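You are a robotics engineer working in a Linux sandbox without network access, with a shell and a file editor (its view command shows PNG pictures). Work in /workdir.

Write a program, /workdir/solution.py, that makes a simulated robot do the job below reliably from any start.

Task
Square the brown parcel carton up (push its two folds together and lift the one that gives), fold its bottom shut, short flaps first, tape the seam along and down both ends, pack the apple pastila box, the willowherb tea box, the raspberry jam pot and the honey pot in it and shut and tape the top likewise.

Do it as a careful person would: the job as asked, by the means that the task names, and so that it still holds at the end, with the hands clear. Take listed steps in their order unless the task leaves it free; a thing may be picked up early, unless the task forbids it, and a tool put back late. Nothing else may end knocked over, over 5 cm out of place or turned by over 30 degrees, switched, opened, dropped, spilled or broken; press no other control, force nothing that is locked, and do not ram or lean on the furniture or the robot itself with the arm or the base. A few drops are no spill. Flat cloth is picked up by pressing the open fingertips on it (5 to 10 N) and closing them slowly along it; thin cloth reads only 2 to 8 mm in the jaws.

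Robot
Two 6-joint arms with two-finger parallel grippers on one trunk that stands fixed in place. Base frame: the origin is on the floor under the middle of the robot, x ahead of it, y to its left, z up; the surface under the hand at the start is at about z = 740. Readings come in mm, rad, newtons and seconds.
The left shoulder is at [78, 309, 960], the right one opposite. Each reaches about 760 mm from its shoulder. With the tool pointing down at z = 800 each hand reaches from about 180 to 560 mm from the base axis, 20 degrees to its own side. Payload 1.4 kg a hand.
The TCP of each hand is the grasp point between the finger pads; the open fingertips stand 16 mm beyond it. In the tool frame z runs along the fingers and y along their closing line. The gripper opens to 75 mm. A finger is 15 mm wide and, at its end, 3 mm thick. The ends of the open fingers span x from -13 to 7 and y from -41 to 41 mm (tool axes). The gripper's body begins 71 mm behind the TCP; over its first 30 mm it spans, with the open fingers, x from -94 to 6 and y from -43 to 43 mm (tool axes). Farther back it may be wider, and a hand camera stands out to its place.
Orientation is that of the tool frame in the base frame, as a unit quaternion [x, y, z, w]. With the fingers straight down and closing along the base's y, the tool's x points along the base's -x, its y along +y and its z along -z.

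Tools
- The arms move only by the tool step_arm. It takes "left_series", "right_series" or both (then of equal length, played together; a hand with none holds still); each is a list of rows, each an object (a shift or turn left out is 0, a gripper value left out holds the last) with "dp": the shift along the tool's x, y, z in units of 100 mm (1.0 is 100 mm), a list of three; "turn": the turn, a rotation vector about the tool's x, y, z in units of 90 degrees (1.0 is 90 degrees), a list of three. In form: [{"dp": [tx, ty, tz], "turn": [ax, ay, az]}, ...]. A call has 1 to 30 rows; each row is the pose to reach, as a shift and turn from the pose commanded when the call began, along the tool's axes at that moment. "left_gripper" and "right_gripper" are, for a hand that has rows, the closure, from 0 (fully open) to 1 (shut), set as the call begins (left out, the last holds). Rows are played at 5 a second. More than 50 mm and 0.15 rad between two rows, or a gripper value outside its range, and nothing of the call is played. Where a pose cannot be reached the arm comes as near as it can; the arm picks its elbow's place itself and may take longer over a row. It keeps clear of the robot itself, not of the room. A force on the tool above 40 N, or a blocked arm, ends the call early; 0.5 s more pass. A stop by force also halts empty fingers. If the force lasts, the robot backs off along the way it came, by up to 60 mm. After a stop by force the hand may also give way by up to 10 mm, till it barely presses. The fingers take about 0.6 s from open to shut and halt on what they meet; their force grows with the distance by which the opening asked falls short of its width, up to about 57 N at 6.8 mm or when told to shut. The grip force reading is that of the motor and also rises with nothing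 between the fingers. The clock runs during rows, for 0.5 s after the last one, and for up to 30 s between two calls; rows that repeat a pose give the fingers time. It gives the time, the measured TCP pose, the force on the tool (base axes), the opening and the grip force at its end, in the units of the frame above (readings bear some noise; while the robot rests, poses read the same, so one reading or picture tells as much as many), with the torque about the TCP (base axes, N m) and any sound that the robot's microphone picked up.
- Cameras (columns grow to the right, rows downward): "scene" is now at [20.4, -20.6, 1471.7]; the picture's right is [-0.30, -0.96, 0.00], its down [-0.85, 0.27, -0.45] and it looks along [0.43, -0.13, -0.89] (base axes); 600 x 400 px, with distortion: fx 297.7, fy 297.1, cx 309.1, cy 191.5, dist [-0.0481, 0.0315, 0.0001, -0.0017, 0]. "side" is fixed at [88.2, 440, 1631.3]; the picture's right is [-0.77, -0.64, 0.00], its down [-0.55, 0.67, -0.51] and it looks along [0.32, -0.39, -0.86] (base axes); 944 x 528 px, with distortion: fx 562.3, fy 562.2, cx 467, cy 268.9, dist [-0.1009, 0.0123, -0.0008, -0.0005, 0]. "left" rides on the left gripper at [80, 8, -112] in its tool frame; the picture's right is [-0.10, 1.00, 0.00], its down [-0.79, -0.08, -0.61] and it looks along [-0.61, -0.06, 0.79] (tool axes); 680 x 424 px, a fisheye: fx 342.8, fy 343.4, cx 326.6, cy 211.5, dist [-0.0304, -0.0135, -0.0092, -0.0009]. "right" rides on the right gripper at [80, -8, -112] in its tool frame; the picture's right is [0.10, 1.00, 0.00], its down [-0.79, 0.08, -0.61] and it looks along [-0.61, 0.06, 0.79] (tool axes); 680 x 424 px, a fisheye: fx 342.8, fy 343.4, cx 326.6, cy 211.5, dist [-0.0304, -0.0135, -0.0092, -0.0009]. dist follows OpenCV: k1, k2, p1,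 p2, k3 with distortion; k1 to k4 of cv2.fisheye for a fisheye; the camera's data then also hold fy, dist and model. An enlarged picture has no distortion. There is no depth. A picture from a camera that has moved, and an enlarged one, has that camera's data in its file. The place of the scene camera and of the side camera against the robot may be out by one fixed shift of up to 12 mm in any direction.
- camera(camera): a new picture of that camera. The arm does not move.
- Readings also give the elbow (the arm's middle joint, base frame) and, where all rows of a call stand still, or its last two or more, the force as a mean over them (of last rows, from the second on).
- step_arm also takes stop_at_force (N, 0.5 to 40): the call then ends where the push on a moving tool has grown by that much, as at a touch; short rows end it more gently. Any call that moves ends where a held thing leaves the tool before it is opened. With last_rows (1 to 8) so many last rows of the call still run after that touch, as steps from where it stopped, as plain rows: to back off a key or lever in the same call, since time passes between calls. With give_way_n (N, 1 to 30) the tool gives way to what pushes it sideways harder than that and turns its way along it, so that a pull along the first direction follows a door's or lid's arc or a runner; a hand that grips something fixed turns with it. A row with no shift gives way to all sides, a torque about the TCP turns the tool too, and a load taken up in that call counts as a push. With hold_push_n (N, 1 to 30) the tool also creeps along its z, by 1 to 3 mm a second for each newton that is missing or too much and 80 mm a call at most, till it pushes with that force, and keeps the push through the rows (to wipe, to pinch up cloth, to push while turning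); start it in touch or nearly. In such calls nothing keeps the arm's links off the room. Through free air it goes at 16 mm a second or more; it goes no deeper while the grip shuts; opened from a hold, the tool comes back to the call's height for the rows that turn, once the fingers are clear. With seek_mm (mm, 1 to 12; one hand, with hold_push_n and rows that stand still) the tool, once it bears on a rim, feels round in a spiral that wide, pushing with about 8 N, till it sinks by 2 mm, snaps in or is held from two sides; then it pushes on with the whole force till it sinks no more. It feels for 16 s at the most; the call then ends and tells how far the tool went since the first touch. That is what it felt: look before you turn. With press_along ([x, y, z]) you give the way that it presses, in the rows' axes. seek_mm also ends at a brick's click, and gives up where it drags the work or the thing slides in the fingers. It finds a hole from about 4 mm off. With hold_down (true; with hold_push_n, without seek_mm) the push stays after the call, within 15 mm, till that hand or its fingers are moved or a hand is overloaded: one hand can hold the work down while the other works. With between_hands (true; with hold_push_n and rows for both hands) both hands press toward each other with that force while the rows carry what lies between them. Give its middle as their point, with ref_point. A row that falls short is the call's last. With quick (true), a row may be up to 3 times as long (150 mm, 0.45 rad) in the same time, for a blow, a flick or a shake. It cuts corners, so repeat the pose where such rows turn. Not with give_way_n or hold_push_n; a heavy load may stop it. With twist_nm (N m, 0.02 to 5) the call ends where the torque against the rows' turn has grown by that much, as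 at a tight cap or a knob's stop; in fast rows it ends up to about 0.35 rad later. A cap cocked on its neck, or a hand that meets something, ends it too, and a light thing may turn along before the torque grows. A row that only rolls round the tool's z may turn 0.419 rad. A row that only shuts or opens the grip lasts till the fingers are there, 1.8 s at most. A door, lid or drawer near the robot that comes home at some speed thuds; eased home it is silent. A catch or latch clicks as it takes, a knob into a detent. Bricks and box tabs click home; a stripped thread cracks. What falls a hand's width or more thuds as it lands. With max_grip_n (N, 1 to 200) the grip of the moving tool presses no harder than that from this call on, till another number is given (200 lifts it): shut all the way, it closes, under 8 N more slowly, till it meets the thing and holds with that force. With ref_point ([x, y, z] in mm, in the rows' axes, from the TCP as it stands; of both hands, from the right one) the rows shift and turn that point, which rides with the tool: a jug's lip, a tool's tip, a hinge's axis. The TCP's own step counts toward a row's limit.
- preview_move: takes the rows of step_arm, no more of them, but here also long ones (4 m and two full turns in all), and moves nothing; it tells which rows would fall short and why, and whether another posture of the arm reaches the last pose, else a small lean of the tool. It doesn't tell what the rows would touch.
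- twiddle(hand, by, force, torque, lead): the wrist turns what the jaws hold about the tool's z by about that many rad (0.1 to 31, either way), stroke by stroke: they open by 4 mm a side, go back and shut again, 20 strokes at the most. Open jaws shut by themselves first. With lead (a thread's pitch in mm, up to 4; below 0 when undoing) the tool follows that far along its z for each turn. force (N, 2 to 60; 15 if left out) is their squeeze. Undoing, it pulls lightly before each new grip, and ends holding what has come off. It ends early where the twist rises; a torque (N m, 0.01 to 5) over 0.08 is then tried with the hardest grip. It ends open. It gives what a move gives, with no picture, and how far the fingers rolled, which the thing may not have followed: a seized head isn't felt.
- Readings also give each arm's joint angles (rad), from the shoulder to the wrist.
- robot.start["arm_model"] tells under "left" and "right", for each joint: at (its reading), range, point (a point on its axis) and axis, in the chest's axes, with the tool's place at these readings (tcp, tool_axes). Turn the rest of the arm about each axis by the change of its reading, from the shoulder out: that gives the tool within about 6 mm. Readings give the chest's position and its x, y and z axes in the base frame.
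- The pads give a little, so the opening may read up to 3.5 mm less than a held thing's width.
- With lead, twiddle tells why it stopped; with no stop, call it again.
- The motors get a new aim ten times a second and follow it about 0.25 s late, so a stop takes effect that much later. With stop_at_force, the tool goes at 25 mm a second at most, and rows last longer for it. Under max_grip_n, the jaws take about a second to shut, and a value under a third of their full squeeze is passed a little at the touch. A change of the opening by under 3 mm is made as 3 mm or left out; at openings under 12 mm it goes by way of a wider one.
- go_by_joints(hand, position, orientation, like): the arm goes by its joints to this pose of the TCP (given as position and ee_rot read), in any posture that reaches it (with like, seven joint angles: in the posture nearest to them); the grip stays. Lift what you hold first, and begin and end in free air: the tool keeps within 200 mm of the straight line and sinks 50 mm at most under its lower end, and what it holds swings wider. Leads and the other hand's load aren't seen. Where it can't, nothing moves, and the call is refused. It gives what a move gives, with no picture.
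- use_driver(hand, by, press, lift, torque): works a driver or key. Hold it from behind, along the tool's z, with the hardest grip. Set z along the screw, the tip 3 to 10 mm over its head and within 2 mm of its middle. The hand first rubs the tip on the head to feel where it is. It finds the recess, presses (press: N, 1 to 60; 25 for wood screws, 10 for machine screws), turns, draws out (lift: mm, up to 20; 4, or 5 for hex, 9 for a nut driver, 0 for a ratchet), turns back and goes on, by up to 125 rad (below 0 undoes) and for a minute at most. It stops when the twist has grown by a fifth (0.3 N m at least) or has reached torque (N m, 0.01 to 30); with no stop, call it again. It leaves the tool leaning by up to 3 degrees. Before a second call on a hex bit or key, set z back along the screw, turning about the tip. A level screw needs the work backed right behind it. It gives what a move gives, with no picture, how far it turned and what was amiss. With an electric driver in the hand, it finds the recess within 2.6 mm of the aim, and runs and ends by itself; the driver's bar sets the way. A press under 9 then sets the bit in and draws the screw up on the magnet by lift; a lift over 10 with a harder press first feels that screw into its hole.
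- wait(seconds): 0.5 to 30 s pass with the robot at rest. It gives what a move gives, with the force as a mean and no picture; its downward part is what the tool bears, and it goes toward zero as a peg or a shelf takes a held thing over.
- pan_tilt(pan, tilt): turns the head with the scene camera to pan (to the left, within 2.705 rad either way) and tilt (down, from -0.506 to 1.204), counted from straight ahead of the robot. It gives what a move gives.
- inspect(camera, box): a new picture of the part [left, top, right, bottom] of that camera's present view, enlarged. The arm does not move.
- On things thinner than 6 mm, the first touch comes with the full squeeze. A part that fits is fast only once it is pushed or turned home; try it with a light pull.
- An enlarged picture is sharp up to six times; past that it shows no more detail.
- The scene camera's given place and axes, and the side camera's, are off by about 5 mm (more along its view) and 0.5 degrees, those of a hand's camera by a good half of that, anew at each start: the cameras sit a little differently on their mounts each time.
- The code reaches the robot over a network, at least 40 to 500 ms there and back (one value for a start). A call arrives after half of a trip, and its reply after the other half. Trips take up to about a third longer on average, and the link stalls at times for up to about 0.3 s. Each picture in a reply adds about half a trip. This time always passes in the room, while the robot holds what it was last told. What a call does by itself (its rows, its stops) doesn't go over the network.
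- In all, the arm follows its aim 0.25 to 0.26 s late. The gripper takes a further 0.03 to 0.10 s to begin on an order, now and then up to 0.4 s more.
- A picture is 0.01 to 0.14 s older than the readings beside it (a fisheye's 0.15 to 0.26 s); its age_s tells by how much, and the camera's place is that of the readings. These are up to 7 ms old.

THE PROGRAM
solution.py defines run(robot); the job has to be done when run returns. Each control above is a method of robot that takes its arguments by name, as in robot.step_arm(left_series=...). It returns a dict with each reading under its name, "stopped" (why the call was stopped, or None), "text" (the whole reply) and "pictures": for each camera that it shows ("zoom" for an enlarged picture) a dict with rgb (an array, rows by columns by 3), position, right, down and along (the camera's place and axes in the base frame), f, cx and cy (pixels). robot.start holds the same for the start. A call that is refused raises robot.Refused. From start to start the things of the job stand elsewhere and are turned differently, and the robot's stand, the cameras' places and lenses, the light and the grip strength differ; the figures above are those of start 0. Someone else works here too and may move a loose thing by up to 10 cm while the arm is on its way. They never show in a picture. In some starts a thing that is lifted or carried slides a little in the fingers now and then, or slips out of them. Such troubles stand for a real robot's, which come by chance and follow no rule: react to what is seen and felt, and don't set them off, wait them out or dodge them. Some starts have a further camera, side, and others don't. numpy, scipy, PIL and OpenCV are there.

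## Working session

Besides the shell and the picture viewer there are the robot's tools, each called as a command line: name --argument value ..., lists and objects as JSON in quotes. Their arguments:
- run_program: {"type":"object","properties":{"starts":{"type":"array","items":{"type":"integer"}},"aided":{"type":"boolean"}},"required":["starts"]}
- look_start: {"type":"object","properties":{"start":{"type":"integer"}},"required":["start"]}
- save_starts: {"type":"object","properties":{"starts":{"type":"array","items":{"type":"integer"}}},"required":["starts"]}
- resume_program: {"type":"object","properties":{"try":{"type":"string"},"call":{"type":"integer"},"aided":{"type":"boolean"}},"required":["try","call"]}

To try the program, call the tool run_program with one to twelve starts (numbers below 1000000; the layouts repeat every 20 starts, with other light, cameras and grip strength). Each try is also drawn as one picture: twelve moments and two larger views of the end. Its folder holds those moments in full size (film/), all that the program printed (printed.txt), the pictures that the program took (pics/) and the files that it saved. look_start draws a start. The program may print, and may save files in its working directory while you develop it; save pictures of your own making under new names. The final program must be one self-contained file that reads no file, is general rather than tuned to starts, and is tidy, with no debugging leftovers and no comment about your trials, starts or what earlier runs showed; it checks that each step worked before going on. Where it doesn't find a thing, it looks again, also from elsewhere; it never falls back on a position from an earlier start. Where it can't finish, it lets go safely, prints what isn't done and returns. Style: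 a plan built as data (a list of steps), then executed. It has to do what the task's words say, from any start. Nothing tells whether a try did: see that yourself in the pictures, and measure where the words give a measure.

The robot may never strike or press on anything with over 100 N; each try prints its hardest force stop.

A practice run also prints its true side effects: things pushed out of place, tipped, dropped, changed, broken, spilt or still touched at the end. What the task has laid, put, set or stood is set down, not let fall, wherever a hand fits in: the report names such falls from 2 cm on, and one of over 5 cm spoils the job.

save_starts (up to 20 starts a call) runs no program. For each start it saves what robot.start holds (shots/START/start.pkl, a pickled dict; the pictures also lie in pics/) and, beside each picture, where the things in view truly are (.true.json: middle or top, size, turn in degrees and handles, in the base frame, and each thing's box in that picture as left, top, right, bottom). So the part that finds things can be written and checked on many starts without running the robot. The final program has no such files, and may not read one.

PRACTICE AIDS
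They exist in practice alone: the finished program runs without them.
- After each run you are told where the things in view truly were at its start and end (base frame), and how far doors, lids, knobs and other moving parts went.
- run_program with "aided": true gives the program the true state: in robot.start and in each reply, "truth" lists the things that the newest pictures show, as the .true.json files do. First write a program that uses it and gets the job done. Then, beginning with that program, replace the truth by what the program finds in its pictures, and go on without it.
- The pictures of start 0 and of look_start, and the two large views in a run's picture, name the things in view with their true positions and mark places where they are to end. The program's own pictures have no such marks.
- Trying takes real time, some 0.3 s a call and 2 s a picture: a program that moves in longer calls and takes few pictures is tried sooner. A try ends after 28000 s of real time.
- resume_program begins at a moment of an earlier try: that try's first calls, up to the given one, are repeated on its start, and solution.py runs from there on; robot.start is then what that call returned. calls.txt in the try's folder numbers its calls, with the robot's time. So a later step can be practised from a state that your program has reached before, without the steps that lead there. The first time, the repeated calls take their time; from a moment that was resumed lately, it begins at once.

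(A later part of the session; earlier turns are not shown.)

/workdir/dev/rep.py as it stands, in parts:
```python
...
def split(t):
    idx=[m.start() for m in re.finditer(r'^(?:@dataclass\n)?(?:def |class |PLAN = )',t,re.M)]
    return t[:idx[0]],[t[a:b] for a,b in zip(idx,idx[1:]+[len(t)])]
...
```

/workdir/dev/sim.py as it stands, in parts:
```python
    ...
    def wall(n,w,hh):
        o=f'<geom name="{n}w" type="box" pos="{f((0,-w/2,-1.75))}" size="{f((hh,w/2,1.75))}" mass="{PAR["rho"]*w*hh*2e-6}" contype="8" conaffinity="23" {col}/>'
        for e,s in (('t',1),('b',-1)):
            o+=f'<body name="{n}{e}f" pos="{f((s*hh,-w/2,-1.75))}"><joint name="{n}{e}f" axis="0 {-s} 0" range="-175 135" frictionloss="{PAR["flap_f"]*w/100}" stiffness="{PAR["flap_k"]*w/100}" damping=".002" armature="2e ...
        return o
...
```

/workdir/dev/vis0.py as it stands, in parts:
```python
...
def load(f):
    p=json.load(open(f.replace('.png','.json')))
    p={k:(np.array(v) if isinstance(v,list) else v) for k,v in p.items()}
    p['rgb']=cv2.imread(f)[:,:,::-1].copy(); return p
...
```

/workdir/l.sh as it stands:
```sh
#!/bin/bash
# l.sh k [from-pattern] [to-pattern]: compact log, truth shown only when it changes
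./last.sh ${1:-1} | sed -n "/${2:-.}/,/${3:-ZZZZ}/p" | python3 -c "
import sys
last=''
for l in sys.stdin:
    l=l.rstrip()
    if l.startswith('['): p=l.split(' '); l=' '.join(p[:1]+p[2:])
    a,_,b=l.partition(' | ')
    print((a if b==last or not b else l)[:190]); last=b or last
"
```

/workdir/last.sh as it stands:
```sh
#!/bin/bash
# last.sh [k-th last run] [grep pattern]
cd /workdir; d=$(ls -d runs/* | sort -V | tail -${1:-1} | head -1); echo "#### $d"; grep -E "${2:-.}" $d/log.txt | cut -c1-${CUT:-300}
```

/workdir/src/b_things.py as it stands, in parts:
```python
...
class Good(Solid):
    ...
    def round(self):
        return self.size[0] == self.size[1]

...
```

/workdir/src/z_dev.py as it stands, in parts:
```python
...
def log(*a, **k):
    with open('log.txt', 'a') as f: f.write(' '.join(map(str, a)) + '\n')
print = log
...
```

View /workdir/view/a.png

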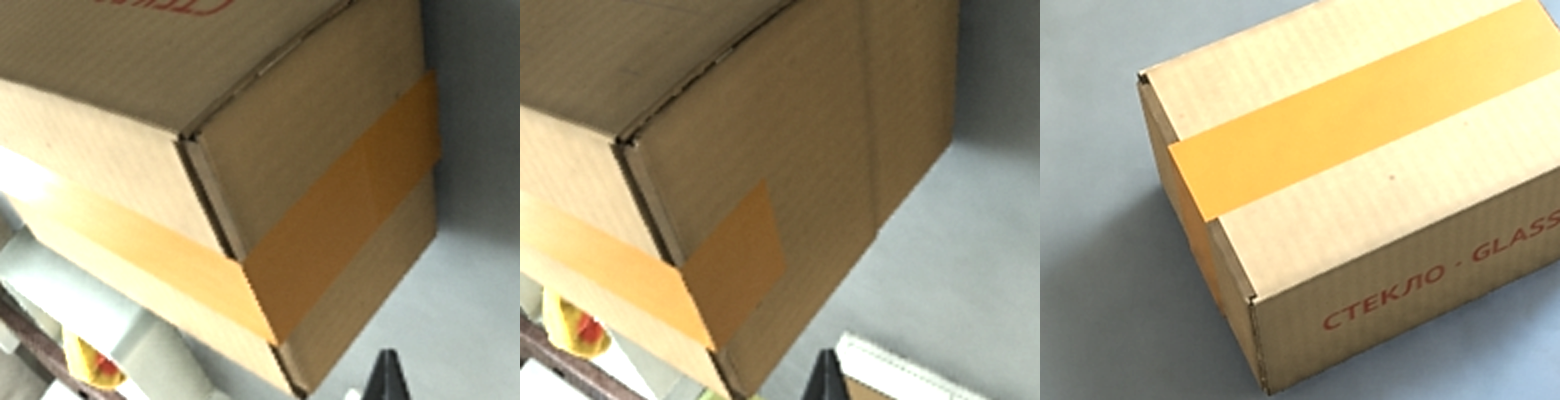

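```bash
cd /workdir && cat > dev/tr.py <<'E'
"""tr.py RUN name-part from to : truth of a thing over the calls (only changes)"""
import pickle,sys,glob,numpy as np
C=pickle.load(open(glob.glob('/workdir/runs/'+sys.argv[1]+'*')[0]+'/calls.pkl','rb')); last=None
for c in C:
    if len(sys.argv)>3 and not int(sys.argv[3])<=c['n']<=int(sys.argv[4]): continue
    for t in c.get('truth',[]):
        if t['name'].endswith(sys.argv[2]):
            v=np.array([*t['centre'],t.get('yaw',0),t.get('tilt',0),t.get('now',0)],float)
            if last is None or np.abs(v-last).max()>float(sys.argv[5] if len(sys.argv)>5 else 2.5): print(c['n'],v.round().astype(int).tolist(),end='; '); last=v
print()
E
python3 dev/tr.py 071_start5 "back top flap" 80 212 1.5; python3 dev/tr.py 071_start4 "back top flap" 80 216 1.5;  python3 dev/tr.py 071_start2 "back top flap" 80 216 1.5; python3 dev/tr.py 071_start5 "tea box"; python3 dev/tr.py 071_start2 "tea box"
```

```text
81 [498, -233, 885, 0, 0, 0]; 85 [517, -236, 889, 0, 0, 0]; 86 [517, -238, 889, 0, 0, 0]; 87 [499, -180, 786, 0, 0, 0]; 88 [497, -186, 776, 0, 0, 0]; 97 [499, -188, 775, 0, 0, 2]; 100 [499, -195, 775, 0, 0, 1]; 104 [501, -200, 775, 0, 0, 1]; 110 [500, -198, 775, 0, 0, 1]; 111 [502, -193, 775, 0, 0, 1]; 116 [500, -191, 775, 0, 0, 0]; 118 [502, -199, 781, 0, 0, 2]; 120 [500, -199, 777, 0, 0, 0]; 121 [500, -199, 775, 0, 0, 0]; 122 [500, -188, 775, 0, 0, 0]; 128 [504, -189, 775, 0, 0, 0]; 129 [504, -189, 776, 0, 0, 2]; 130 [517, -185, 781, 0, 0, 15]; 131 [518, -187, 783, 0, 0, 17]; 132 [510, -183, 776, 0, 0, 6]; 139 [514, -187, 775, 0, 0, 6]; 141 [498, -195, 777, 0, 0, 6]; 143 [491, -194, 775, 0, 0, 6]; 158 [494, -194, 775, 0, 0, 6]; 210 [338, -227, 746, 0, 0, 6]; 
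81 [495, -236, 885, 0, 0, 0]; 85 [517, -239, 890, 0, 0, 0]; 86 [518, -242, 889, 0, 0, 0]; 87 [504, -182, 782, 0, 0, 0]; 88 [505, -188, 777, 0, 0, 0]; 89 [505, -188, 775, 0, 0, 0]; 98 [508, -186, 775, 0, 0, 0]; 99 [510, -188, 775, 0, 0, 3]; 101 [510, -190, 775, 0, 0, 2]; 102 [510, -194, 775, 0, 0, 2]; 106 [513, -197, 775, 0, 0, 1]; 108 [512, -199, 775, 0, 0, 1]; 114 [511, -196, 775, 0, 0, 0]; 119 [513, -197, 775, 0, 0, 0]; 122 [515, -202, 782, 0, 0, 1]; 124 [512, -201, 776, 0, 0, 0]; 126 [512, -194, 775, 0, 0, 0]; 132 [516, -194, 775, 0, 0, 0]; 133 [516, -194, 776, 0, 0, 2]; 134 [529, -189, 782, 0, 0, 15]; 135 [531, -190, 783, 0, 0, 17]; 136 [524, -187, 776, 0, 0, 6]; 144 [528, -191, 775, 0, 0, 7]; 146 [498, -198, 776, 0, 0, 6]; 147 [493, -195, 777, 0, 0, 6]; 148 [487, -193, 775, 0, 0, 6]; 171 [489, -193, 775, 0, 0, 8]; 187 [490, -196, 775, 0, 0, 7]; 215 [336, -225, 746, 0, 0, 7]; 
81 [494, -245, 885, 0, 0, 0]; 85 [515, -247, 890, 0, 0, 0]; 86 [516, -249, 890, 0, 0, 0]; 87 [501, -189, 782, 0, 0, 0]; 88 [498, -194, 775, 0, 0, 0]; 96 [501, -190, 775, 0, 0, 0]; 97 [502, -193, 775, 0, 0, 2]; 100 [502, -198, 775, 0, 0, 2]; 105 [505, -199, 775, 0, 0, 1]; 106 [505, -202, 775, 0, 0, 1]; 111 [508, -191, 775, 0, 0, 1]; 113 [509, -214, 775, 0, 0, 1]; 122 [508, -217, 775, 0, 0, 0]; 130 [511, -216, 775, 0, 0, 0]; 132 [521, -212, 782, 0, 0, 12]; 134 [520, -207, 776, 0, 0, 1]; 141 [522, -208, 775, 0, 0, 1]; 143 [498, -195, 777, 0, 0, 1]; 145 [496, -192, 775, 0, 0, 1]; 210 [332, -225, 742, 0, 0, 1]; 216 [323, -224, 773, 0, 0, 1]; 
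1 [609, 95, 783, -107, 0, 0]; 281 [616, 93, 783, -108, 1, 0]; 282 [615, 94, 864, -109, 11, 0]; 284 [349, 69, 963, -47, 21, 0]; 285 [277, -79, 962, -67, 24, 0]; 286 [276, -80, 952, -67, 23, 0]; 287 [263, -71, 788, -68, 23, 0]; 288 [261, -71, 788, -68, 19, 0]; 289 [252, -74, 782, -68, 0, 0]; 295 [369, -146, 782, -83, 0, 0]; 296 [379, -138, 782, -89, 0, 0]; 297 [382, -133, 782, -93, 0, 0]; 306 [380, -158, 782, -95, 0, 0]; 309 [377, -180, 782, -93, 0, 0]; 316 [380, -168, 782, -90, 0, 0]; 318 [380, -119, 782, -91, 0, 0]; 320 [398, -55, 782, -82, 0, 0]; 321 [398, -49, 782, -82, 0, 0]; 323 [410, -8, 791, -93, 4, 0]; 324 [485, 40, 822, -142, 16, 0]; 325 [489, 39, 824, -148, 16, 0]; 326 [503, 21, 830, -154, 19, 0]; 327 [508, 13, 830, -157, 19, 0]; 328 [491, 20, 840, -151, 24, 0]; 329 [421, -12, 782, -145, 0, 0]; 330 [437, -17, 782, -149, 0, 0]; 332 [428, -11, 782, -145, 0, 0]; 335 [414, -43, 782, -133, 0, 0]; 
1 [613, 136, 783, -86, 0, 0]; 280 [611, 136, 793, -85, 7, 0]; 282 [354, 64, 952, -47, 14, 0]; 283 [274, -90, 951, -67, 19, 0]; 284 [273, -91, 941, -67, 19, 0]; 285 [257, -72, 787, -68, 17, 0]; 286 [257, -72, 787, -66, 14, 0]; 287 [249, -75, 782, -67, 0, 0]; 294 [360, -148, 782, -79, 0, 0]; 295 [381, -135, 782, -89, 0, 0]; 296 [387, -125, 782, -96, 0, 0]; 306 [383, -130, 782, -92, 0, 0]; 307 [374, -132, 782, -88, 0, 0]; 
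```

```bash
cd /workdir && for k in 1 3; do ./l.sh $k "=== 8" "=== 10" | cut -c1-150 | grep -v "^\[[0-9]*\] L[^|]*$"; done
```

```text
=== 8 @111 fold the far bottom flap t=222 cpu=7
[112] L(491,-33,971) e(1,1,0) F(0,0,2) o52 | c(360,-197,861) y4 t90 lb65 lw87 rb74
[116] L(472,-127,951) e(1,3,2) F(1,0,6) o2 | c(357,-197,861) y4 t90 bb33 ft3 lb89 lw88 rb101
[117] R(422,-264,1013) e(-1,0,-2) F(-2,1,-1) o0 | c(356,-197,861) y4 t90 bb33 ft3 lb82 lw88 rb87
[118] L(457,-127,920) e(5,5,7) F(-2,8,27) o3 | c(359,-196,867) y3 t90 bb74 lb93 lw87 rb89
[120] L(468,-130,948) e(3,1,5) F(0,0,0) o2 | c(356,-200,863) y3 t90 bb48 lb85 lw88 rb88
[121] L(467,-130,945) e(2,1,2) F(0,0,-1) o22 | c(356,-202,861) y3 t90 bb41 lb84 lw88 rb88
[122] L(454,-61,947) e(-1,0,-4) F(3,-2,-1) o22 | c(356,-197,861) y5 t90 bb40 lb84 lw88 rb88
[123] R(191,-571,973) e(0,2,-1) F(0,0,0) o0
[124] see carton (429,-196,5) err(1,-3,0) k87 f(83,86,40,0) 1.0/0.91
=== 9 @124 fold the near bottom flap t=265 cpu=8
[128] L(352,-132,957) e(1,0,1) F(-1,1,0) o2 | c(360,-196,861) y5 t90 bb40 lb84 lw88 rb88
[129] L(376,-132,950) e(-1,-2,1) F(-3,2,7) o2 | c(362,-199,862) y5 t90 bb36 fb32 lb85 rb85
[130] L(410,-124,931) e(14,4,18) F(-2,6,15) o2 | c(386,-194,871) y7 t92 bb36 bt15 fb72 lb88 rb88
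[132] L(386,-131,946) e(2,-2,4) F(3,-2,0) o2 | c(371,-198,862) y6 t90 bb36 bt6 fb46 lb86 rb86
[133] L(386,-131,946) e(2,-2,3) F(2,0,0) o21 | c(371,-199,861) y6 t90 bb36 bt6 fb39 lb85 rb86
[135] see carton (444,-194,6) err(2,-3,0) k90 f(83,86,35,40) 1.0/0.91
=== 10 @135 set the carton straight t=302 cpu=8
=== 8 @113 fold the far bottom flap t=224 cpu=7
[114] L(493,-24,971) e(0,0,-1) F(1,0,1) o52 | c(366,-222,861) y6 t90 lb85 lw87 rb89
[117] L(500,-119,957) e(-2,-1,1) F(-3,2,1) o2 | c(367,-222,861) y5 t90 fb-3 lb84 lw88 rb89
[118] L(476,-121,949) e(0,0,1) F(3,-2,6) o2 | c(366,-223,861) y6 t90 bb34 lb84 lw87 rb89
[119] R(431,-257,1016) e(0,-1,1) F(-1,2,-1) o0 | c(366,-223,861) y6 t90 bb34 lb81 lw88 rb88
[120] L(457,-122,911) e(0,1,-2) F(1,1,16) o2 | c(365,-219,863) y6 t90 bb85 lb89 lw87
[122] L(473,-122,946) e(3,-1,3) F(0,-1,0) o2 | c(365,-224,861) y5 t90 bb48 lb84 lw87 rb88
[123] L(472,-122,944) e(2,-1,1) F(0,0,-1) o22 | c(365,-224,861) y5 t90 bb47 lb84 lw87 rb88
[125] R(192,-571,973) e(1,1,-1) F(0,-1,1) o0
[126] see carton (437,-222,6) err(0,-1,1) k87 f(83,86,46,0) 1.0/0.91
=== 9 @126 fold the near bottom flap t=267 cpu=7
[130] L(360,-159,957) e(0,0,1) F(-1,2,1) o3 | c(367,-223,861) y6 t90 bb47 lb84 lw87 rb88
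[131] L(383,-158,950) e(-2,-2,2) F(-2,1,6) o3 | c(368,-227,862) y5 t90 bb44 fb32 lb86 lw89 rb87
[132] L(412,-151,928) e(8,4,15) F(-2,5,14) o3 | c(386,-221,869) y7 t91 bb44 bt12 fb74 lb89 rb88
[134] L(394,-156,947) e(3,0,5) F(2,-1,1) o3 | c(378,-224,863) y7 t90 bb44 fb46 lb86 rb86
[135] L(393,-156,944) e(2,0,1) F(0,-1,-1) o22 | c(378,-225,861) y7 t90 bb44 fb43 lb86 rb86
[137] see carton (450,-217,8) err(1,-1,1) k89 f(83,86,43,43) 0.9/0.90
=== 10 @137 set the carton straight t=305 cpu=8
```

```bash
cd /workdir
cat > dev/errs.py <<'E'
"""errs.py GLOB [limit]: moves whose tip error exceeds the limit, by function"""
import sys,glob,re,numpy as np,collections
D=collections.defaultdict(list); lim=float(sys.argv[2]) if len(sys.argv)>2 else 11
for d in sorted(glob.glob('/workdir/runs/'+sys.argv[1]+'*')):
    step=''
    for l in open(d+'/log.txt'):
        if l.startswith('==='): step=l.split()[1]
        if 'TROUBLE' in l: break
        m=re.match(r'\[\d+\] (\w+:\d+)',l)
        if m:
            es=[np.linalg.norm(eval(e)) for e in re.findall(r' e(\([^)]*\))',l)]
            if max(es)>45: break
            D[step+' '+m[1]].append(round(max(es)))
print('; '.join(f'{k} {sorted(v)[::-1][:4]}' for k,v in D.items() if max(v)>lim))
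E
python3 dev/errs.py 071; ./l.sh 3 "=== 2 " "=== 6 " | cut -c1-150; cat dev/dry2.py
```

```text
1 shift_gun:888 [15, 4, 2]; 2 slide_flat_carton:903 [24, 22, 12]; 3 open_carton:930 [16, 16, 15]; 3 open_carton:939 [35, 34, 30, 29]; 4 set_corners:962 [14, 14, 13]; 5 stand_carton:1276 [18, 12, 7]; 5 stand_carton:1277 [18, 13, 7]; 6 fold_left_flap:992 [14, 13, 11]; 6 fold_left_flap:993 [13, 11, 10]; 7 fold_right_flap:1014 [13, 9, 6, 6]; 7 fold_right_flap:1018 [32, 7, 7]; 9 fold_long_flap:1043 [26, 23, 17]; 12 tape_seam:1122 [16, 15, 10]; 12 tape_seam:1123 [15, 15, 10]; 16 tip_carton:1251 [17, 15, 10, 7]; 18 pick_good:1199 [12, 10, 8]; 19 pack_good:1216 [15, 14, 14]; 19 pack_good:1218 [16, 15, 14]; 20 approach:824 [14, 2, 2]; 20 pick_good:1199 [12, 9, 7]; 25 pack_good:1218 [12]; 26 shift_carton:1059 [20, 6]; 26 leave_end_walls:1241 [14]; 26 leave_end_walls:1242 [17]; 27 fold_left_flap:991 [33]
=== 2 @50 slide the flat carton clear t=96 cpu=5
[51] R(424,-245,829) e(-2,-1,-3) F(3,-1,-1) o75 | c(441,-173,742) y-12 t0
[52] see carton (440,-175,-12) err(-1,-2,0) k2 f(0,0,0,0) 0.7/1.00
[53] R(424,-245,754) e(-2,-2,7) F(-3,1,12) o75
[54] R(417,-271,755) e(2,9,8) F(2,3,9) o74 | c(425,-195,744) y-3 t1
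[55] R(415,-278,816) e(0,2,-1) F(0,1,-2) o75 | c(424,-196,742) y-3 t0
[56] see carton (424,-197,-2) err(0,-1,1) k2 f(0,0,1,0) 0.8/1.00
=== 3 @56 open the carton t=105 cpu=5
[57] L(417,-84,856) e(-1,-1,1) F(-2,3,0) o0 R(407,-461,827) e(0,-1,1) F(-2,2,1) o16
[58] see carton (423,-197,-2) err(-1,-1,1) k2 f(0,0,1,0) 0.8/1.00
[59] L(417,-85,762) e(-1,-2,2) F(0,0,1) o0 R(406,-460,765) e(-1,0,1) F(0,0,1) o16
[60] L(417,-83,759) e(-1,0,-1) F(-3,2,0) o0
[61] L(416,-84,747) e(-2,-1,15) F(-1,1,6) o0 R(406,-460,747) e(-1,0,11) F(-2,0,5) o15
[62] L(418,-95,748) e(0,5,1) F(-3,9,6) o0 R(406,-440,748) e(-1,3,2) F(0,-9,2) o15 | c(425,-191,742) y-3 t0
[63] L(417,-96,749) e(0,4,1) F(-1,14,8) o0 R(406,-437,748) e(-1,6,2) F(-1,-12,2) o14
[64] L(417,-98,749) e(0,2,2) F(0,21,11) o0 R(406,-435,749) e(-1,8,2) F(-2,-17,3) o14
[65] L(418,-97,750) e(0,3,2) F(4,12,9) o0 R(406,-432,781) e(-2,3,-3) F(-1,-15,0) o14 | c(425,-191,742) y-3 t0 lw15
[66] L(418,-96,749) e(1,4,1) F(2,12,9) o0 R(409,-414,823) e(0,0,0) F(-1,-12,5) o14 | c(426,-191,742) y-3 t0 lw34
[67] L(418,-95,749) e(0,5,2) F(2,9,9) o0 R(409,-387,852) e(0,2,5) F(2,-10,7) o15 | c(425,-192,742) y-3 t0 lw52
[68] L(418,-95,749) e(1,5,2) F(3,7,6) o0 R(411,-350,873) e(0,14,11) F(1,-7,6) o15 | c(425,-193,743) y-3 t1 lw71
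[69] L(397,-146,759) e(-3,-18,3) F(3,-1,-2) o0 R(398,-343,882) e(-6,22,10) F(0,-3,2) o15 | c(407,-246,747) y-1 t3 lw99
[70] L(397,-135,751) e(-3,-7,-5) F(0,1,-1) o0 R(400,-322,879) e(-4,9,3) F(1,-3,3) o15 | c(408,-246,744) y-2 t1 lw106
=== 4 @70 square it t=127 cpu=6
[71] see carton (409,-249,-2) err(1,-3,0) k105 f(0,0,0,0) 0.8/0.81
[72] L(398,-132,750) e(-2,-4,-6) F(-1,-1,0) o0 R(399,-348,881) e(-1,5,5) F(-2,1,4) o16 | c(408,-246,742) y-2 t0 lw96
[73] L(411,-189,913) e(1,2,0) F(-3,4,-1) o0
[74] L(411,-189,914) e(1,2,0) F(-1,2,0) o50 R(399,-300,870) e(-2,5,4) F(1,-1,4) o16 | c(408,-246,742) y-2 t0 lw115
[75] L(410,-184,874) e(0,2,-3) F(0,0,3) o50 | c(408,-247,742) y-2 t0 lw127
[76] L(415,-145,858) e(3,-5,12) F(1,-3,8) o50 R(400,-345,925) e(0,1,-1) F(0,1,-2) o16 | c(408,-247,742) y-2 t0 lw135
[78] L(411,-238,941) e(2,1,4) F(-3,3,0) o50 | c(408,-247,742) y-2 t0 lw92
[79] L(281,480,963) e(-1,-1,-1) F(2,0,1) o50 R(192,-573,973) e(1,0,-1) F(1,-1,-1) o16 | c(408,-247,742) y-2 t0 rw92
[80] see carton (408,-249,-2) err(0,-2,0) k92 f(0,0,0,0) 1.0/0.89
=== 5 @80 stand it bottom up t=156 cpu=6
[81] L(264,-233,985) e(1,-1,0) F(-1,2,0) o50 | c(408,-247,742) y-2 t0 lw92
[82] see carton (409,-249,-2) err(1,-2,0) k92 f(0,0,0,0) 0.6/0.86
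[83] L(267,-233,886) e(0,0,0) F(-1,1,1) o50
[84] L(311,-235,889) e(0,0,2) F(0,2,0) o50
[85] L(337,-234,950) e(0,0,-11) F(0,0,-3) o22 | c(400,-246,768) y-1 t12 lw91
[86] L(337,-235,952) e(0,0,-9) F(1,-1,0) o3 | c(397,-241,772) y-2 t14 bb-4
[87] L(496,-182,979) e(0,1,-3) F(-6,3,-3) o3 | c(354,-191,864) y0 t88
[88] L(499,-185,973) e(2,-2,12) F(2,-3,5) o3 | c(355,-192,862) y0 t90 lw89
[89] L(498,-186,973) e(1,-3,13) F(-1,0,1) o30 | c(355,-192,861) y0 t90 lw89
[90] L(467,-53,1036) e(0,0,-4) F(4,-1,1) o30
[91] see carton (428,-194,1) err(1,-1,1) k88 f(0,0,0,0) 1.0/0.82
=== 6 @91 fold the left bottom flap t=181 cpu=6
"""ideal dry run with clearance report: dry2.py START [verbose]"""
import sys, os, pickle, runpy, json, glob, numpy as np
from scipy.spatial.transform import Rotation as Rot
L={}; exec(open('/workdir/dev/lib0.py').read()+open('/workdir/dev/clear.py').read(),L)
S=runpy.run_path('/workdir/solution.py'); G=S['run'].__globals__
Place=S['Place']
def one(n):
    st=pickle.load(open(f'/workdir/shots/{n}/start.pkl','rb')); st['pictures']={}
    T={t['name']:t for f in glob.glob(f'/workdir/shots/{n}/pics/*.true.json') for t in json.load(open(f))['things']}
    goods={k:T[k] for k in ('apple pastila box','willowherb tea box','raspberry jam pot','honey pot')}
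    class Mock:
        class Refused(Exception): pass
        dry=True; seen=set()
        def __init__(s): s.start=st; s.s=dict(st,text='',stopped=None)
        def find(s,t):
            k=t.name; first=k not in s.seen; s.seen.add(k); rp=S['replace']
            if k=='carton': c=T['brown parcel carton']; return rp(t,place=Place(*c['centre'][:2],c['yaw']+90)) if first else t
            if k=='tape gun': g=T.get('red tape gun',dict(centre=[470,-560],yaw=(-25,0,29)[n%3])); return rp(t,place=Place(*g['centre'][:2],g['yaw'])) if first else t
            import traceback
            if any(f.name=='pick_good' for f in traceback.extract_stack()): goods.pop(k,0)
            return rp(t,place=Place(*T[k]['centre'][:2],T[k]['yaw']+90))
        def step_arm(s,**k):
            for h in ('left','right'):
                if h+'_series' in k:
                    g=arms[0].goal[h]; s.s[h+'_position']=list(g.p); s.s[h+'_ee_rot']=list(Rot.from_matrix(g.R).as_quat()); nn=len(k[h+'_series'])
                    if h+'_gripper' in k: s.s[h+'_opening']=75*(1-k[h+'_gripper'])
            s.s['clock']+=nn*.2+.8
            if worst:
                w=min(worst)
                if w[0]<25: G['log']('   !! gap',w)
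            worst.clear(); return dict(s.s)
        def __getattr__(s,n): return lambda **k: dict(s.s)
    arms=[None]; worst=[]; m=Mock()
    def lead(self,hand,goal):
        arms[0]=self; out=lead0(self,hand,goal); job=self.robot.job
        try: A={h:L['armsph'](h,(g.p,g.R),m.s[h+'_opening']) for h,g in self.goal.items()}
        except TypeError: return out
        if job.gun_grasp is not None:
            g=self.goal['right']; Rg=g.R@job.gun_grasp.R.T; A['right']+=L['gunsph'](g.p+Rg@(S['ROLLER']-job.gun_grasp.p),Rg)
        worst.append(L['gap'](A['left'],A['right']))
        w=L['gap'](*[[x for x in A[h] if x[2] in('upper','fore','wrist')] for h in A]); worst.append((w[0]-25,*w[1:],'ctl-25'))
        O=[(np.array([0,0,z]),45,'trunk') for z in range(850,1400,50)]+[(np.array([700+(z-740)*.3,y,z]),10,'card') for y in range(-175,260,30) for z in range(760,1050,30)]
        for k,t in goods.items():
            R=L['rv'](L['Z'],t['yaw']); a,b,c=t['size']; f=.7 if a==b else 1
            O+=[(np.array(t['centre'])+R@np.array([i*(a/2-10)*f,j*(b/2-10)*f,c/2-10]),12,k[:5]) for i in(-1,0,1) for j in(-1,1)]
        if job.gun_grasp is None and job.carton.corner<20 and job.gun_home and job.gun.place is not job.gun_home and np.linalg.norm(goal.p-job.gun.place.at())>150: O+=[(job.gun.place.at(35.5+45*np.cos(a),7.5+45*np.sin(a),48),10,'gun') for a in np.arange(0,6.3,.3)]
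        import traceback
        if any(f.name=='swing' for f in traceback.extract_stack()) and job.carton.corner>20:
            c=job.carton; hx,hz=(121,147) if not c.end_up else (73,S['MIDDLE_HEIGHT'][c.end_up]+54+67*np.cos(np.radians(min(c.flaps))))
            def dist(p): d=np.abs(c.place.local(p)-[0,0,hz/2])-[hx,104,hz/2]; return np.linalg.norm(np.maximum(d,0))+min(d.max(),0)
            worst.append(min((round(dist(p)-r)+10,nm,'carton+10') for p,r,nm in A[hand]))
        w=L['gap'](A[hand],O); worst.append((w[0]+10,*w[1:],'+10'))
        worst.append(min((round(max(c[0]-160,c[2]-850)-r)+10,nm,'shelf+10') for c,r,nm in A[hand]))
        worst.append(min((round(c[2]-740-r)+10,nm,'table+10') for c,r,nm in A[hand] if nm not in('finger','roll','roller','handle')))
        return out
    S['Arms'].lead=lead; G['check']=G['shows_tape']=lambda *a: None; E=S['Eyes']; E.face_the_table=E.close_up=E.from_hand=lambda *a,**k: None; E.calibrate=lambda s,c,*a: c
    os.makedirs('/tmp/dry',exist_ok=True); os.chdir('/tmp/dry'); open('log.txt','w'); S['run'](m)
    ls=open('log.txt').read().split('\n'); print('START',n)
    for i,l in enumerate(ls):
        if '!!' in l: print(l,'  ',next(x for x in ls[i:]+['[end'] if x.startswith('['))[:28])
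        elif not l.startswith(('[','===')) or ' end t=' in l or os.environ.get('V'): print(l[:170])
lead0=S['Arms'].lead
for n in sys.argv[1:]: one(int(n))
```

```bash
cd /workdir && ./l.sh 3 "=== 6 " "=== 8 " | cut -c1-150; ./l.sh 2 "=== 2 " "=== 4 " | cut -c1-150 | grep -E "\||see"; ./l.sh 1 "=== 3 " "=== 4 " | cut -c1-150 | tail -7; sed -n 1018p solution.py
```

```text
=== 6 @91 fold the left bottom flap t=181 cpu=6
[92] L(280,481,963) e(-2,0,-1) F(1,1,1) o30 | c(355,-192,861) y0 t90 rw89
[93] R(417,-93,1005) e(0,0,-1) F(0,-1,0) o50 | c(355,-192,861) y0 t90 lw89
[94] see carton (428,-195,1) err(1,-2,1) k88 f(0,0,0,0) 0.4/0.83
[95] R(417,-94,957) e(0,-1,1) F(-2,-1,-2) o50
[96] R(417,-94,957) e(0,-1,1) F(-3,-1,0) o3 | c(357,-191,862) y1 t90 lw89
[97] R(418,-137,931) e(0,-2,0) F(-2,1,8) o3 | c(359,-194,861) y1 t90 lb61 lw89
[98] R(417,-142,925) e(0,5,10) F(-1,4,11) o14 | c(359,-195,861) y2 t90 lb63 lw89
[99] R(416,-153,891) e(-2,5,9) F(0,-1,5) o40 | c(360,-191,861) y1 t90 lb104 lw87
[100] R(419,-147,1021) e(1,-1,0) F(0,-1,-2) o40 | c(360,-196,861) y2 t90 lb56 lw87
[101] see carton (432,-198,2) err(0,-1,0) k86 f(56,0,0,0) 0.7/0.88
=== 7 @101 fold the right bottom flap t=203 cpu=7
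[102] L(427,-50,962) e(1,-1,2) F(-2,1,-1) o60 R(436,-341,1025) e(0,-1,0) F(1,0,0) o0
[103] L(427,-75,893) e(0,0,0) F(-1,1,0) o60 R(435,-323,967) e(0,0,-3) F(1,-2,0) o0
[104] R(435,-323,967) e(0,0,-3) F(1,-2,0) o0
[105] L(429,-95,897) e(2,-1,4) F(-2,5,0) o60 R(432,-294,973) e(-2,1,4) F(2,-6,0) o0 | c(363,-206,861) y5 t90 lb56 lw87 rb16
[106] L(428,-97,898) e(0,-3,5) F(-2,6,0) o60 R(430,-272,960) e(-2,1,0) F(2,-4,1) o0 | c(362,-208,861) y5 t90 lb56 lw87 rb40
[107] L(428,-96,897) e(1,-3,4) F(-2,4,0) o60 R(429,-253,933) e(-3,-1,-5) F(0,-4,3) o0 | c(362,-208,861) y5 t90 lb56 lw87 rb72
[108] L(430,-93,894) e(2,1,1) F(0,2,0) o60 R(435,-250,921) e(3,-6,11) F(-5,-2,6) o0 | c(367,-205,861) y5 t90 lb56 lw87 rb83
[109] L(425,-34,957) e(0,-1,-3) F(-1,-1,-2) o60 R(420,-229,983) e(-1,-1,3) F(0,0,-2) o0 | c(365,-195,861) y4 t90 lb56 lw87 rb42
[110] see carton (437,-195,5) err(0,-2,1) k86 f(56,52,-1,0) 0.9/0.89
[111] R(418,-133,975) e(-2,1,2) F(1,0,-1) o0
[112] R(419,-134,975) e(-1,0,2) F(0,0,1) o0
[113] R(420,-136,918) e(1,3,6) F(1,2,6) o0 | c(366,-222,861) y6 t90 lb86 lw87 rb89
=== 8 @113 fold the far bottom flap t=224 cpu=7
[51] R(453,-247,828) e(-3,-1,-4) F(2,0,-1) o75 | c(437,-175,742) y15 t0
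[52] see carton (438,-178,15) err(1,-3,0) k2 f(0,0,0,0) 0.6/0.97
[54] R(435,-278,757) e(20,2,10) F(3,1,10) o75 | c(431,-202,742) y3 t0
[55] R(414,-280,816) e(-1,0,-1) F(1,0,-1) o75 | c(430,-203,742) y3 t0
[56] see carton (430,-206,2) err(0,-3,-1) k2 f(0,0,0,0) 0.7/0.97
[58] see carton (430,-206,3) err(0,-3,0) k2 f(0,0,1,0) 0.9/1.00
[62] L(416,-107,750) e(0,3,1) F(-3,8,5) o0 R(435,-454,752) e(-1,-2,2) F(2,-10,3) o15 | c(430,-205,742) y3 t0
[63] L(416,-109,750) e(0,1,2) F(-2,15,8) o0 R(435,-452,752) e(0,1,2) F(2,-15,2) o14 | c(430,-204,742) y3 t0
[65] L(416,-109,751) e(0,1,3) F(3,12,9) o0 R(434,-448,775) e(-1,-4,-9) F(1,-16,0) o14 | c(430,-204,742) y3 t0 lw11
[66] L(416,-108,750) e(0,2,2) F(-2,12,8) o0 R(437,-431,820) e(3,-8,-2) F(1,-13,4) o14 | c(431,-204,742) y3 t0 lw31
[67] L(416,-107,751) e(0,3,2) F(1,10,7) o0 R(434,-401,855) e(1,-2,8) F(2,-13,10) o15 | c(431,-205,743) y3 t0 lw52
[68] L(416,-107,750) e(0,3,2) F(2,8,6) o0 R(431,-350,880) e(-1,24,18) F(2,-5,8) o15 | c(431,-206,743) y3 t1 lw77
[69] L(401,-140,760) e(1,-12,4) F(-2,6,0) o0 R(401,-333,883) e(-3,32,11) F(4,-4,6) o15 | c(409,-239,748) y0 t3 lw101
[70] L(400,-131,751) e(0,-3,-5) F(3,0,-1) o0 R(401,-321,882) e(-3,10,6) F(3,-3,5) o15 | c(409,-240,744) y0 t1 lw103
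[65] L(413,-116,750) e(-2,-4,2) F(2,12,9) o0 R(438,-454,776) e(1,-7,-8) F(0,-15,0) o14 | c(430,-212,742) y4 t0 lw12
[66] L(413,-115,750) e(-2,-3,3) F(2,8,7) o0 R(437,-435,822) e(1,-10,0) F(3,-14,5) o14 | c(430,-212,742) y4 t0 lw33
[67] L(413,-114,750) e(-2,-2,2) F(-1,10,7) o0 R(435,-406,855) e(0,-4,9) F(2,-12,10) o15 | c(430,-212,742) y4 t0 lw52
[68] L(413,-114,750) e(-2,-2,2) F(0,8,8) o0 R(431,-347,881) e(-2,29,19) F(1,-4,7) o15 | c(430,-213,743) y4 t1 lw81
[69] L(397,-134,757) e(-3,-6,1) F(-1,4,-1) o0 R(406,-338,883) e(2,27,11) F(2,-2,5) o15 | c(410,-235,746) y3 t2 lw96
[70] L(401,-130,751) e(1,-2,-5) F(1,1,-1) o0 R(405,-323,882) e(1,8,6) F(2,-4,5) o15 | c(412,-238,742) y1 t0 lw100
=== 4 @70 square it t=127 cpu=6
    arms.move(right=[across_short_flaps(job.carton, 62, 20), across_short_flaps(job.carton, 57, -3, force=2.5)],
```

```bash
cd /workdir && for k in 1 2; do ./l.sh $k "=== 7 " "=== 9 " | cut -c1-150 | grep -E "\||see"; done
```

```text
[102] L(424,-48,960) e(-2,0,0) F(-1,0,0) o60 R(431,-341,1025) e(-1,-2,0) F(0,1,-1) o0 | c(356,-193,861) y2 t90 lb55 lw88
[104] L(428,-94,896) e(2,-2,3) F(-3,6,1) o60 R(430,-294,969) e(0,1,0) F(2,-6,0) o0 | c(358,-205,861) y5 t90 lb55 lw87 rb16
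[105] L(429,-95,896) e(2,-3,3) F(0,3,0) o60 R(428,-272,954) e(-1,0,-6) F(0,-5,2) o0 | c(357,-206,861) y5 t90 lb55 lw87 rb42
[106] L(429,-94,896) e(2,-2,3) F(-2,3,0) o60 R(428,-256,930) e(-1,-4,-8) F(0,-4,5) o0 | c(357,-206,861) y5 t90 lb55 lw87 rb74
[107] L(429,-93,894) e(3,0,1) F(0,0,0) o60 R(430,-249,909) e(1,-5,-1) F(-3,-2,6) o0 | c(359,-205,861) y4 t90 lb55 lw87 rb99
[108] L(425,-32,955) e(0,0,-5) F(0,0,-1) o60 R(419,-229,981) e(0,-1,1) F(0,0,-1) o0 | c(358,-201,861) y4 t90 lb55 lw87 rb50
[109] see carton (431,-203,4) err(1,-4,0) k86 f(56,54,0,0) 0.9/0.89
[111] R(422,-141,943) e(7,6,31) F(1,0,18) o0 | c(360,-197,861) y4 t90 lb65 lw87 rb73
[112] L(491,-33,971) e(1,1,0) F(0,0,2) o52 | c(360,-197,861) y4 t90 lb65 lw87 rb74
[116] L(472,-127,951) e(1,3,2) F(1,0,6) o2 | c(357,-197,861) y4 t90 bb33 ft3 lb89 lw88 rb101
[117] R(422,-264,1013) e(-1,0,-2) F(-2,1,-1) o0 | c(356,-197,861) y4 t90 bb33 ft3 lb82 lw88 rb87
[118] L(457,-127,920) e(5,5,7) F(-2,8,27) o3 | c(359,-196,867) y3 t90 bb74 lb93 lw87 rb89
[120] L(468,-130,948) e(3,1,5) F(0,0,0) o2 | c(356,-200,863) y3 t90 bb48 lb85 lw88 rb88
[121] L(467,-130,945) e(2,1,2) F(0,0,-1) o22 | c(356,-202,861) y3 t90 bb41 lb84 lw88 rb88
[122] L(454,-61,947) e(-1,0,-4) F(3,-2,-1) o22 | c(356,-197,861) y5 t90 bb40 lb84 lw88 rb88
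[124] see carton (429,-196,5) err(1,-3,0) k87 f(83,86,40,0) 1.0/0.91
[104] L(431,-51,959) e(-2,-4,-1) F(0,1,0) o60 R(446,-339,1025) e(1,0,0) F(-2,1,-1) o0 | c(368,-194,861) y2 t90 lb56 lw87
[106] L(438,-93,894) e(3,-1,1) F(-4,6,-1) o60 R(443,-291,971) e(0,3,2) F(3,-6,1) o0 | c(371,-205,861) y6 t90 lb56 lw87 rb17
[107] L(438,-94,896) e(3,-2,3) F(-1,5,-1) o60 R(441,-270,958) e(-1,1,-2) F(2,-3,3) o0 | c(370,-206,861) y6 t90 lb56 lw87 rb41
[108] L(438,-94,896) e(3,-2,3) F(-2,3,0) o60 R(440,-253,932) e(-1,-2,-6) F(0,-2,4) o0 | c(369,-206,861) y6 t90 lb56 lw87 rb74
[109] L(438,-92,894) e(4,0,1) F(-1,2,0) o60 R(440,-248,910) e(0,-5,0) F(-3,0,5) o0 | c(371,-205,861) y5 t90 lb56 lw87 rb99
[110] L(431,-31,956) e(-1,1,-4) F(0,-1,-2) o60 R(429,-225,980) e(-1,2,0) F(0,0,0) o0 | c(370,-204,861) y5 t90 lb56 lw87 rb50
[111] see carton (445,-205,5) err(3,-4,0) k87 f(56,55,-1,0) 0.8/0.86
[114] R(426,-147,919) e(-1,2,7) F(2,2,5) o0 | c(368,-202,861) y5 t90 lb88 lw87 rb98
[115] L(501,-34,972) e(0,0,0) F(-2,1,0) o51 | c(368,-202,861) y5 t90 lb89 lw87 rb99
[119] L(508,-129,956) e(-1,0,-1) F(-3,1,1) o2 | c(370,-202,861) y5 t90 fb-3 lw87 rb99
[120] L(485,-130,949) e(1,1,0) F(2,0,6) o2 | c(369,-202,861) y5 t90 bb34 fb-3 lw87 rb100
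[121] R(437,-265,1018) e(-2,1,3) F(-2,1,-1) o0 | c(369,-202,861) y5 t90 bb34 lb81 lw87 rb88
[122] L(470,-126,920) e(6,6,7) F(-2,10,28) o3 | c(372,-201,868) y5 t90 bb74 lb88 lw87 rb89
[124] L(479,-131,946) e(2,1,3) F(0,-1,0) o2 | c(368,-206,862) y4 t90 bb47 lb84 lw88 rb88
[125] L(480,-131,946) e(2,0,3) F(1,0,-1) o21 | c(368,-206,861) y4 t90 bb41 lb83 lw88 rb88
[126] L(464,-63,946) e(0,-1,-5) F(3,-1,-3) o21 | c(368,-203,861) y6 t90 bb41 lb83 lw88 rb88
[128] see carton (442,-202,6) err(2,-4,0) k87 f(83,86,40,0) 1.0/0.91
```

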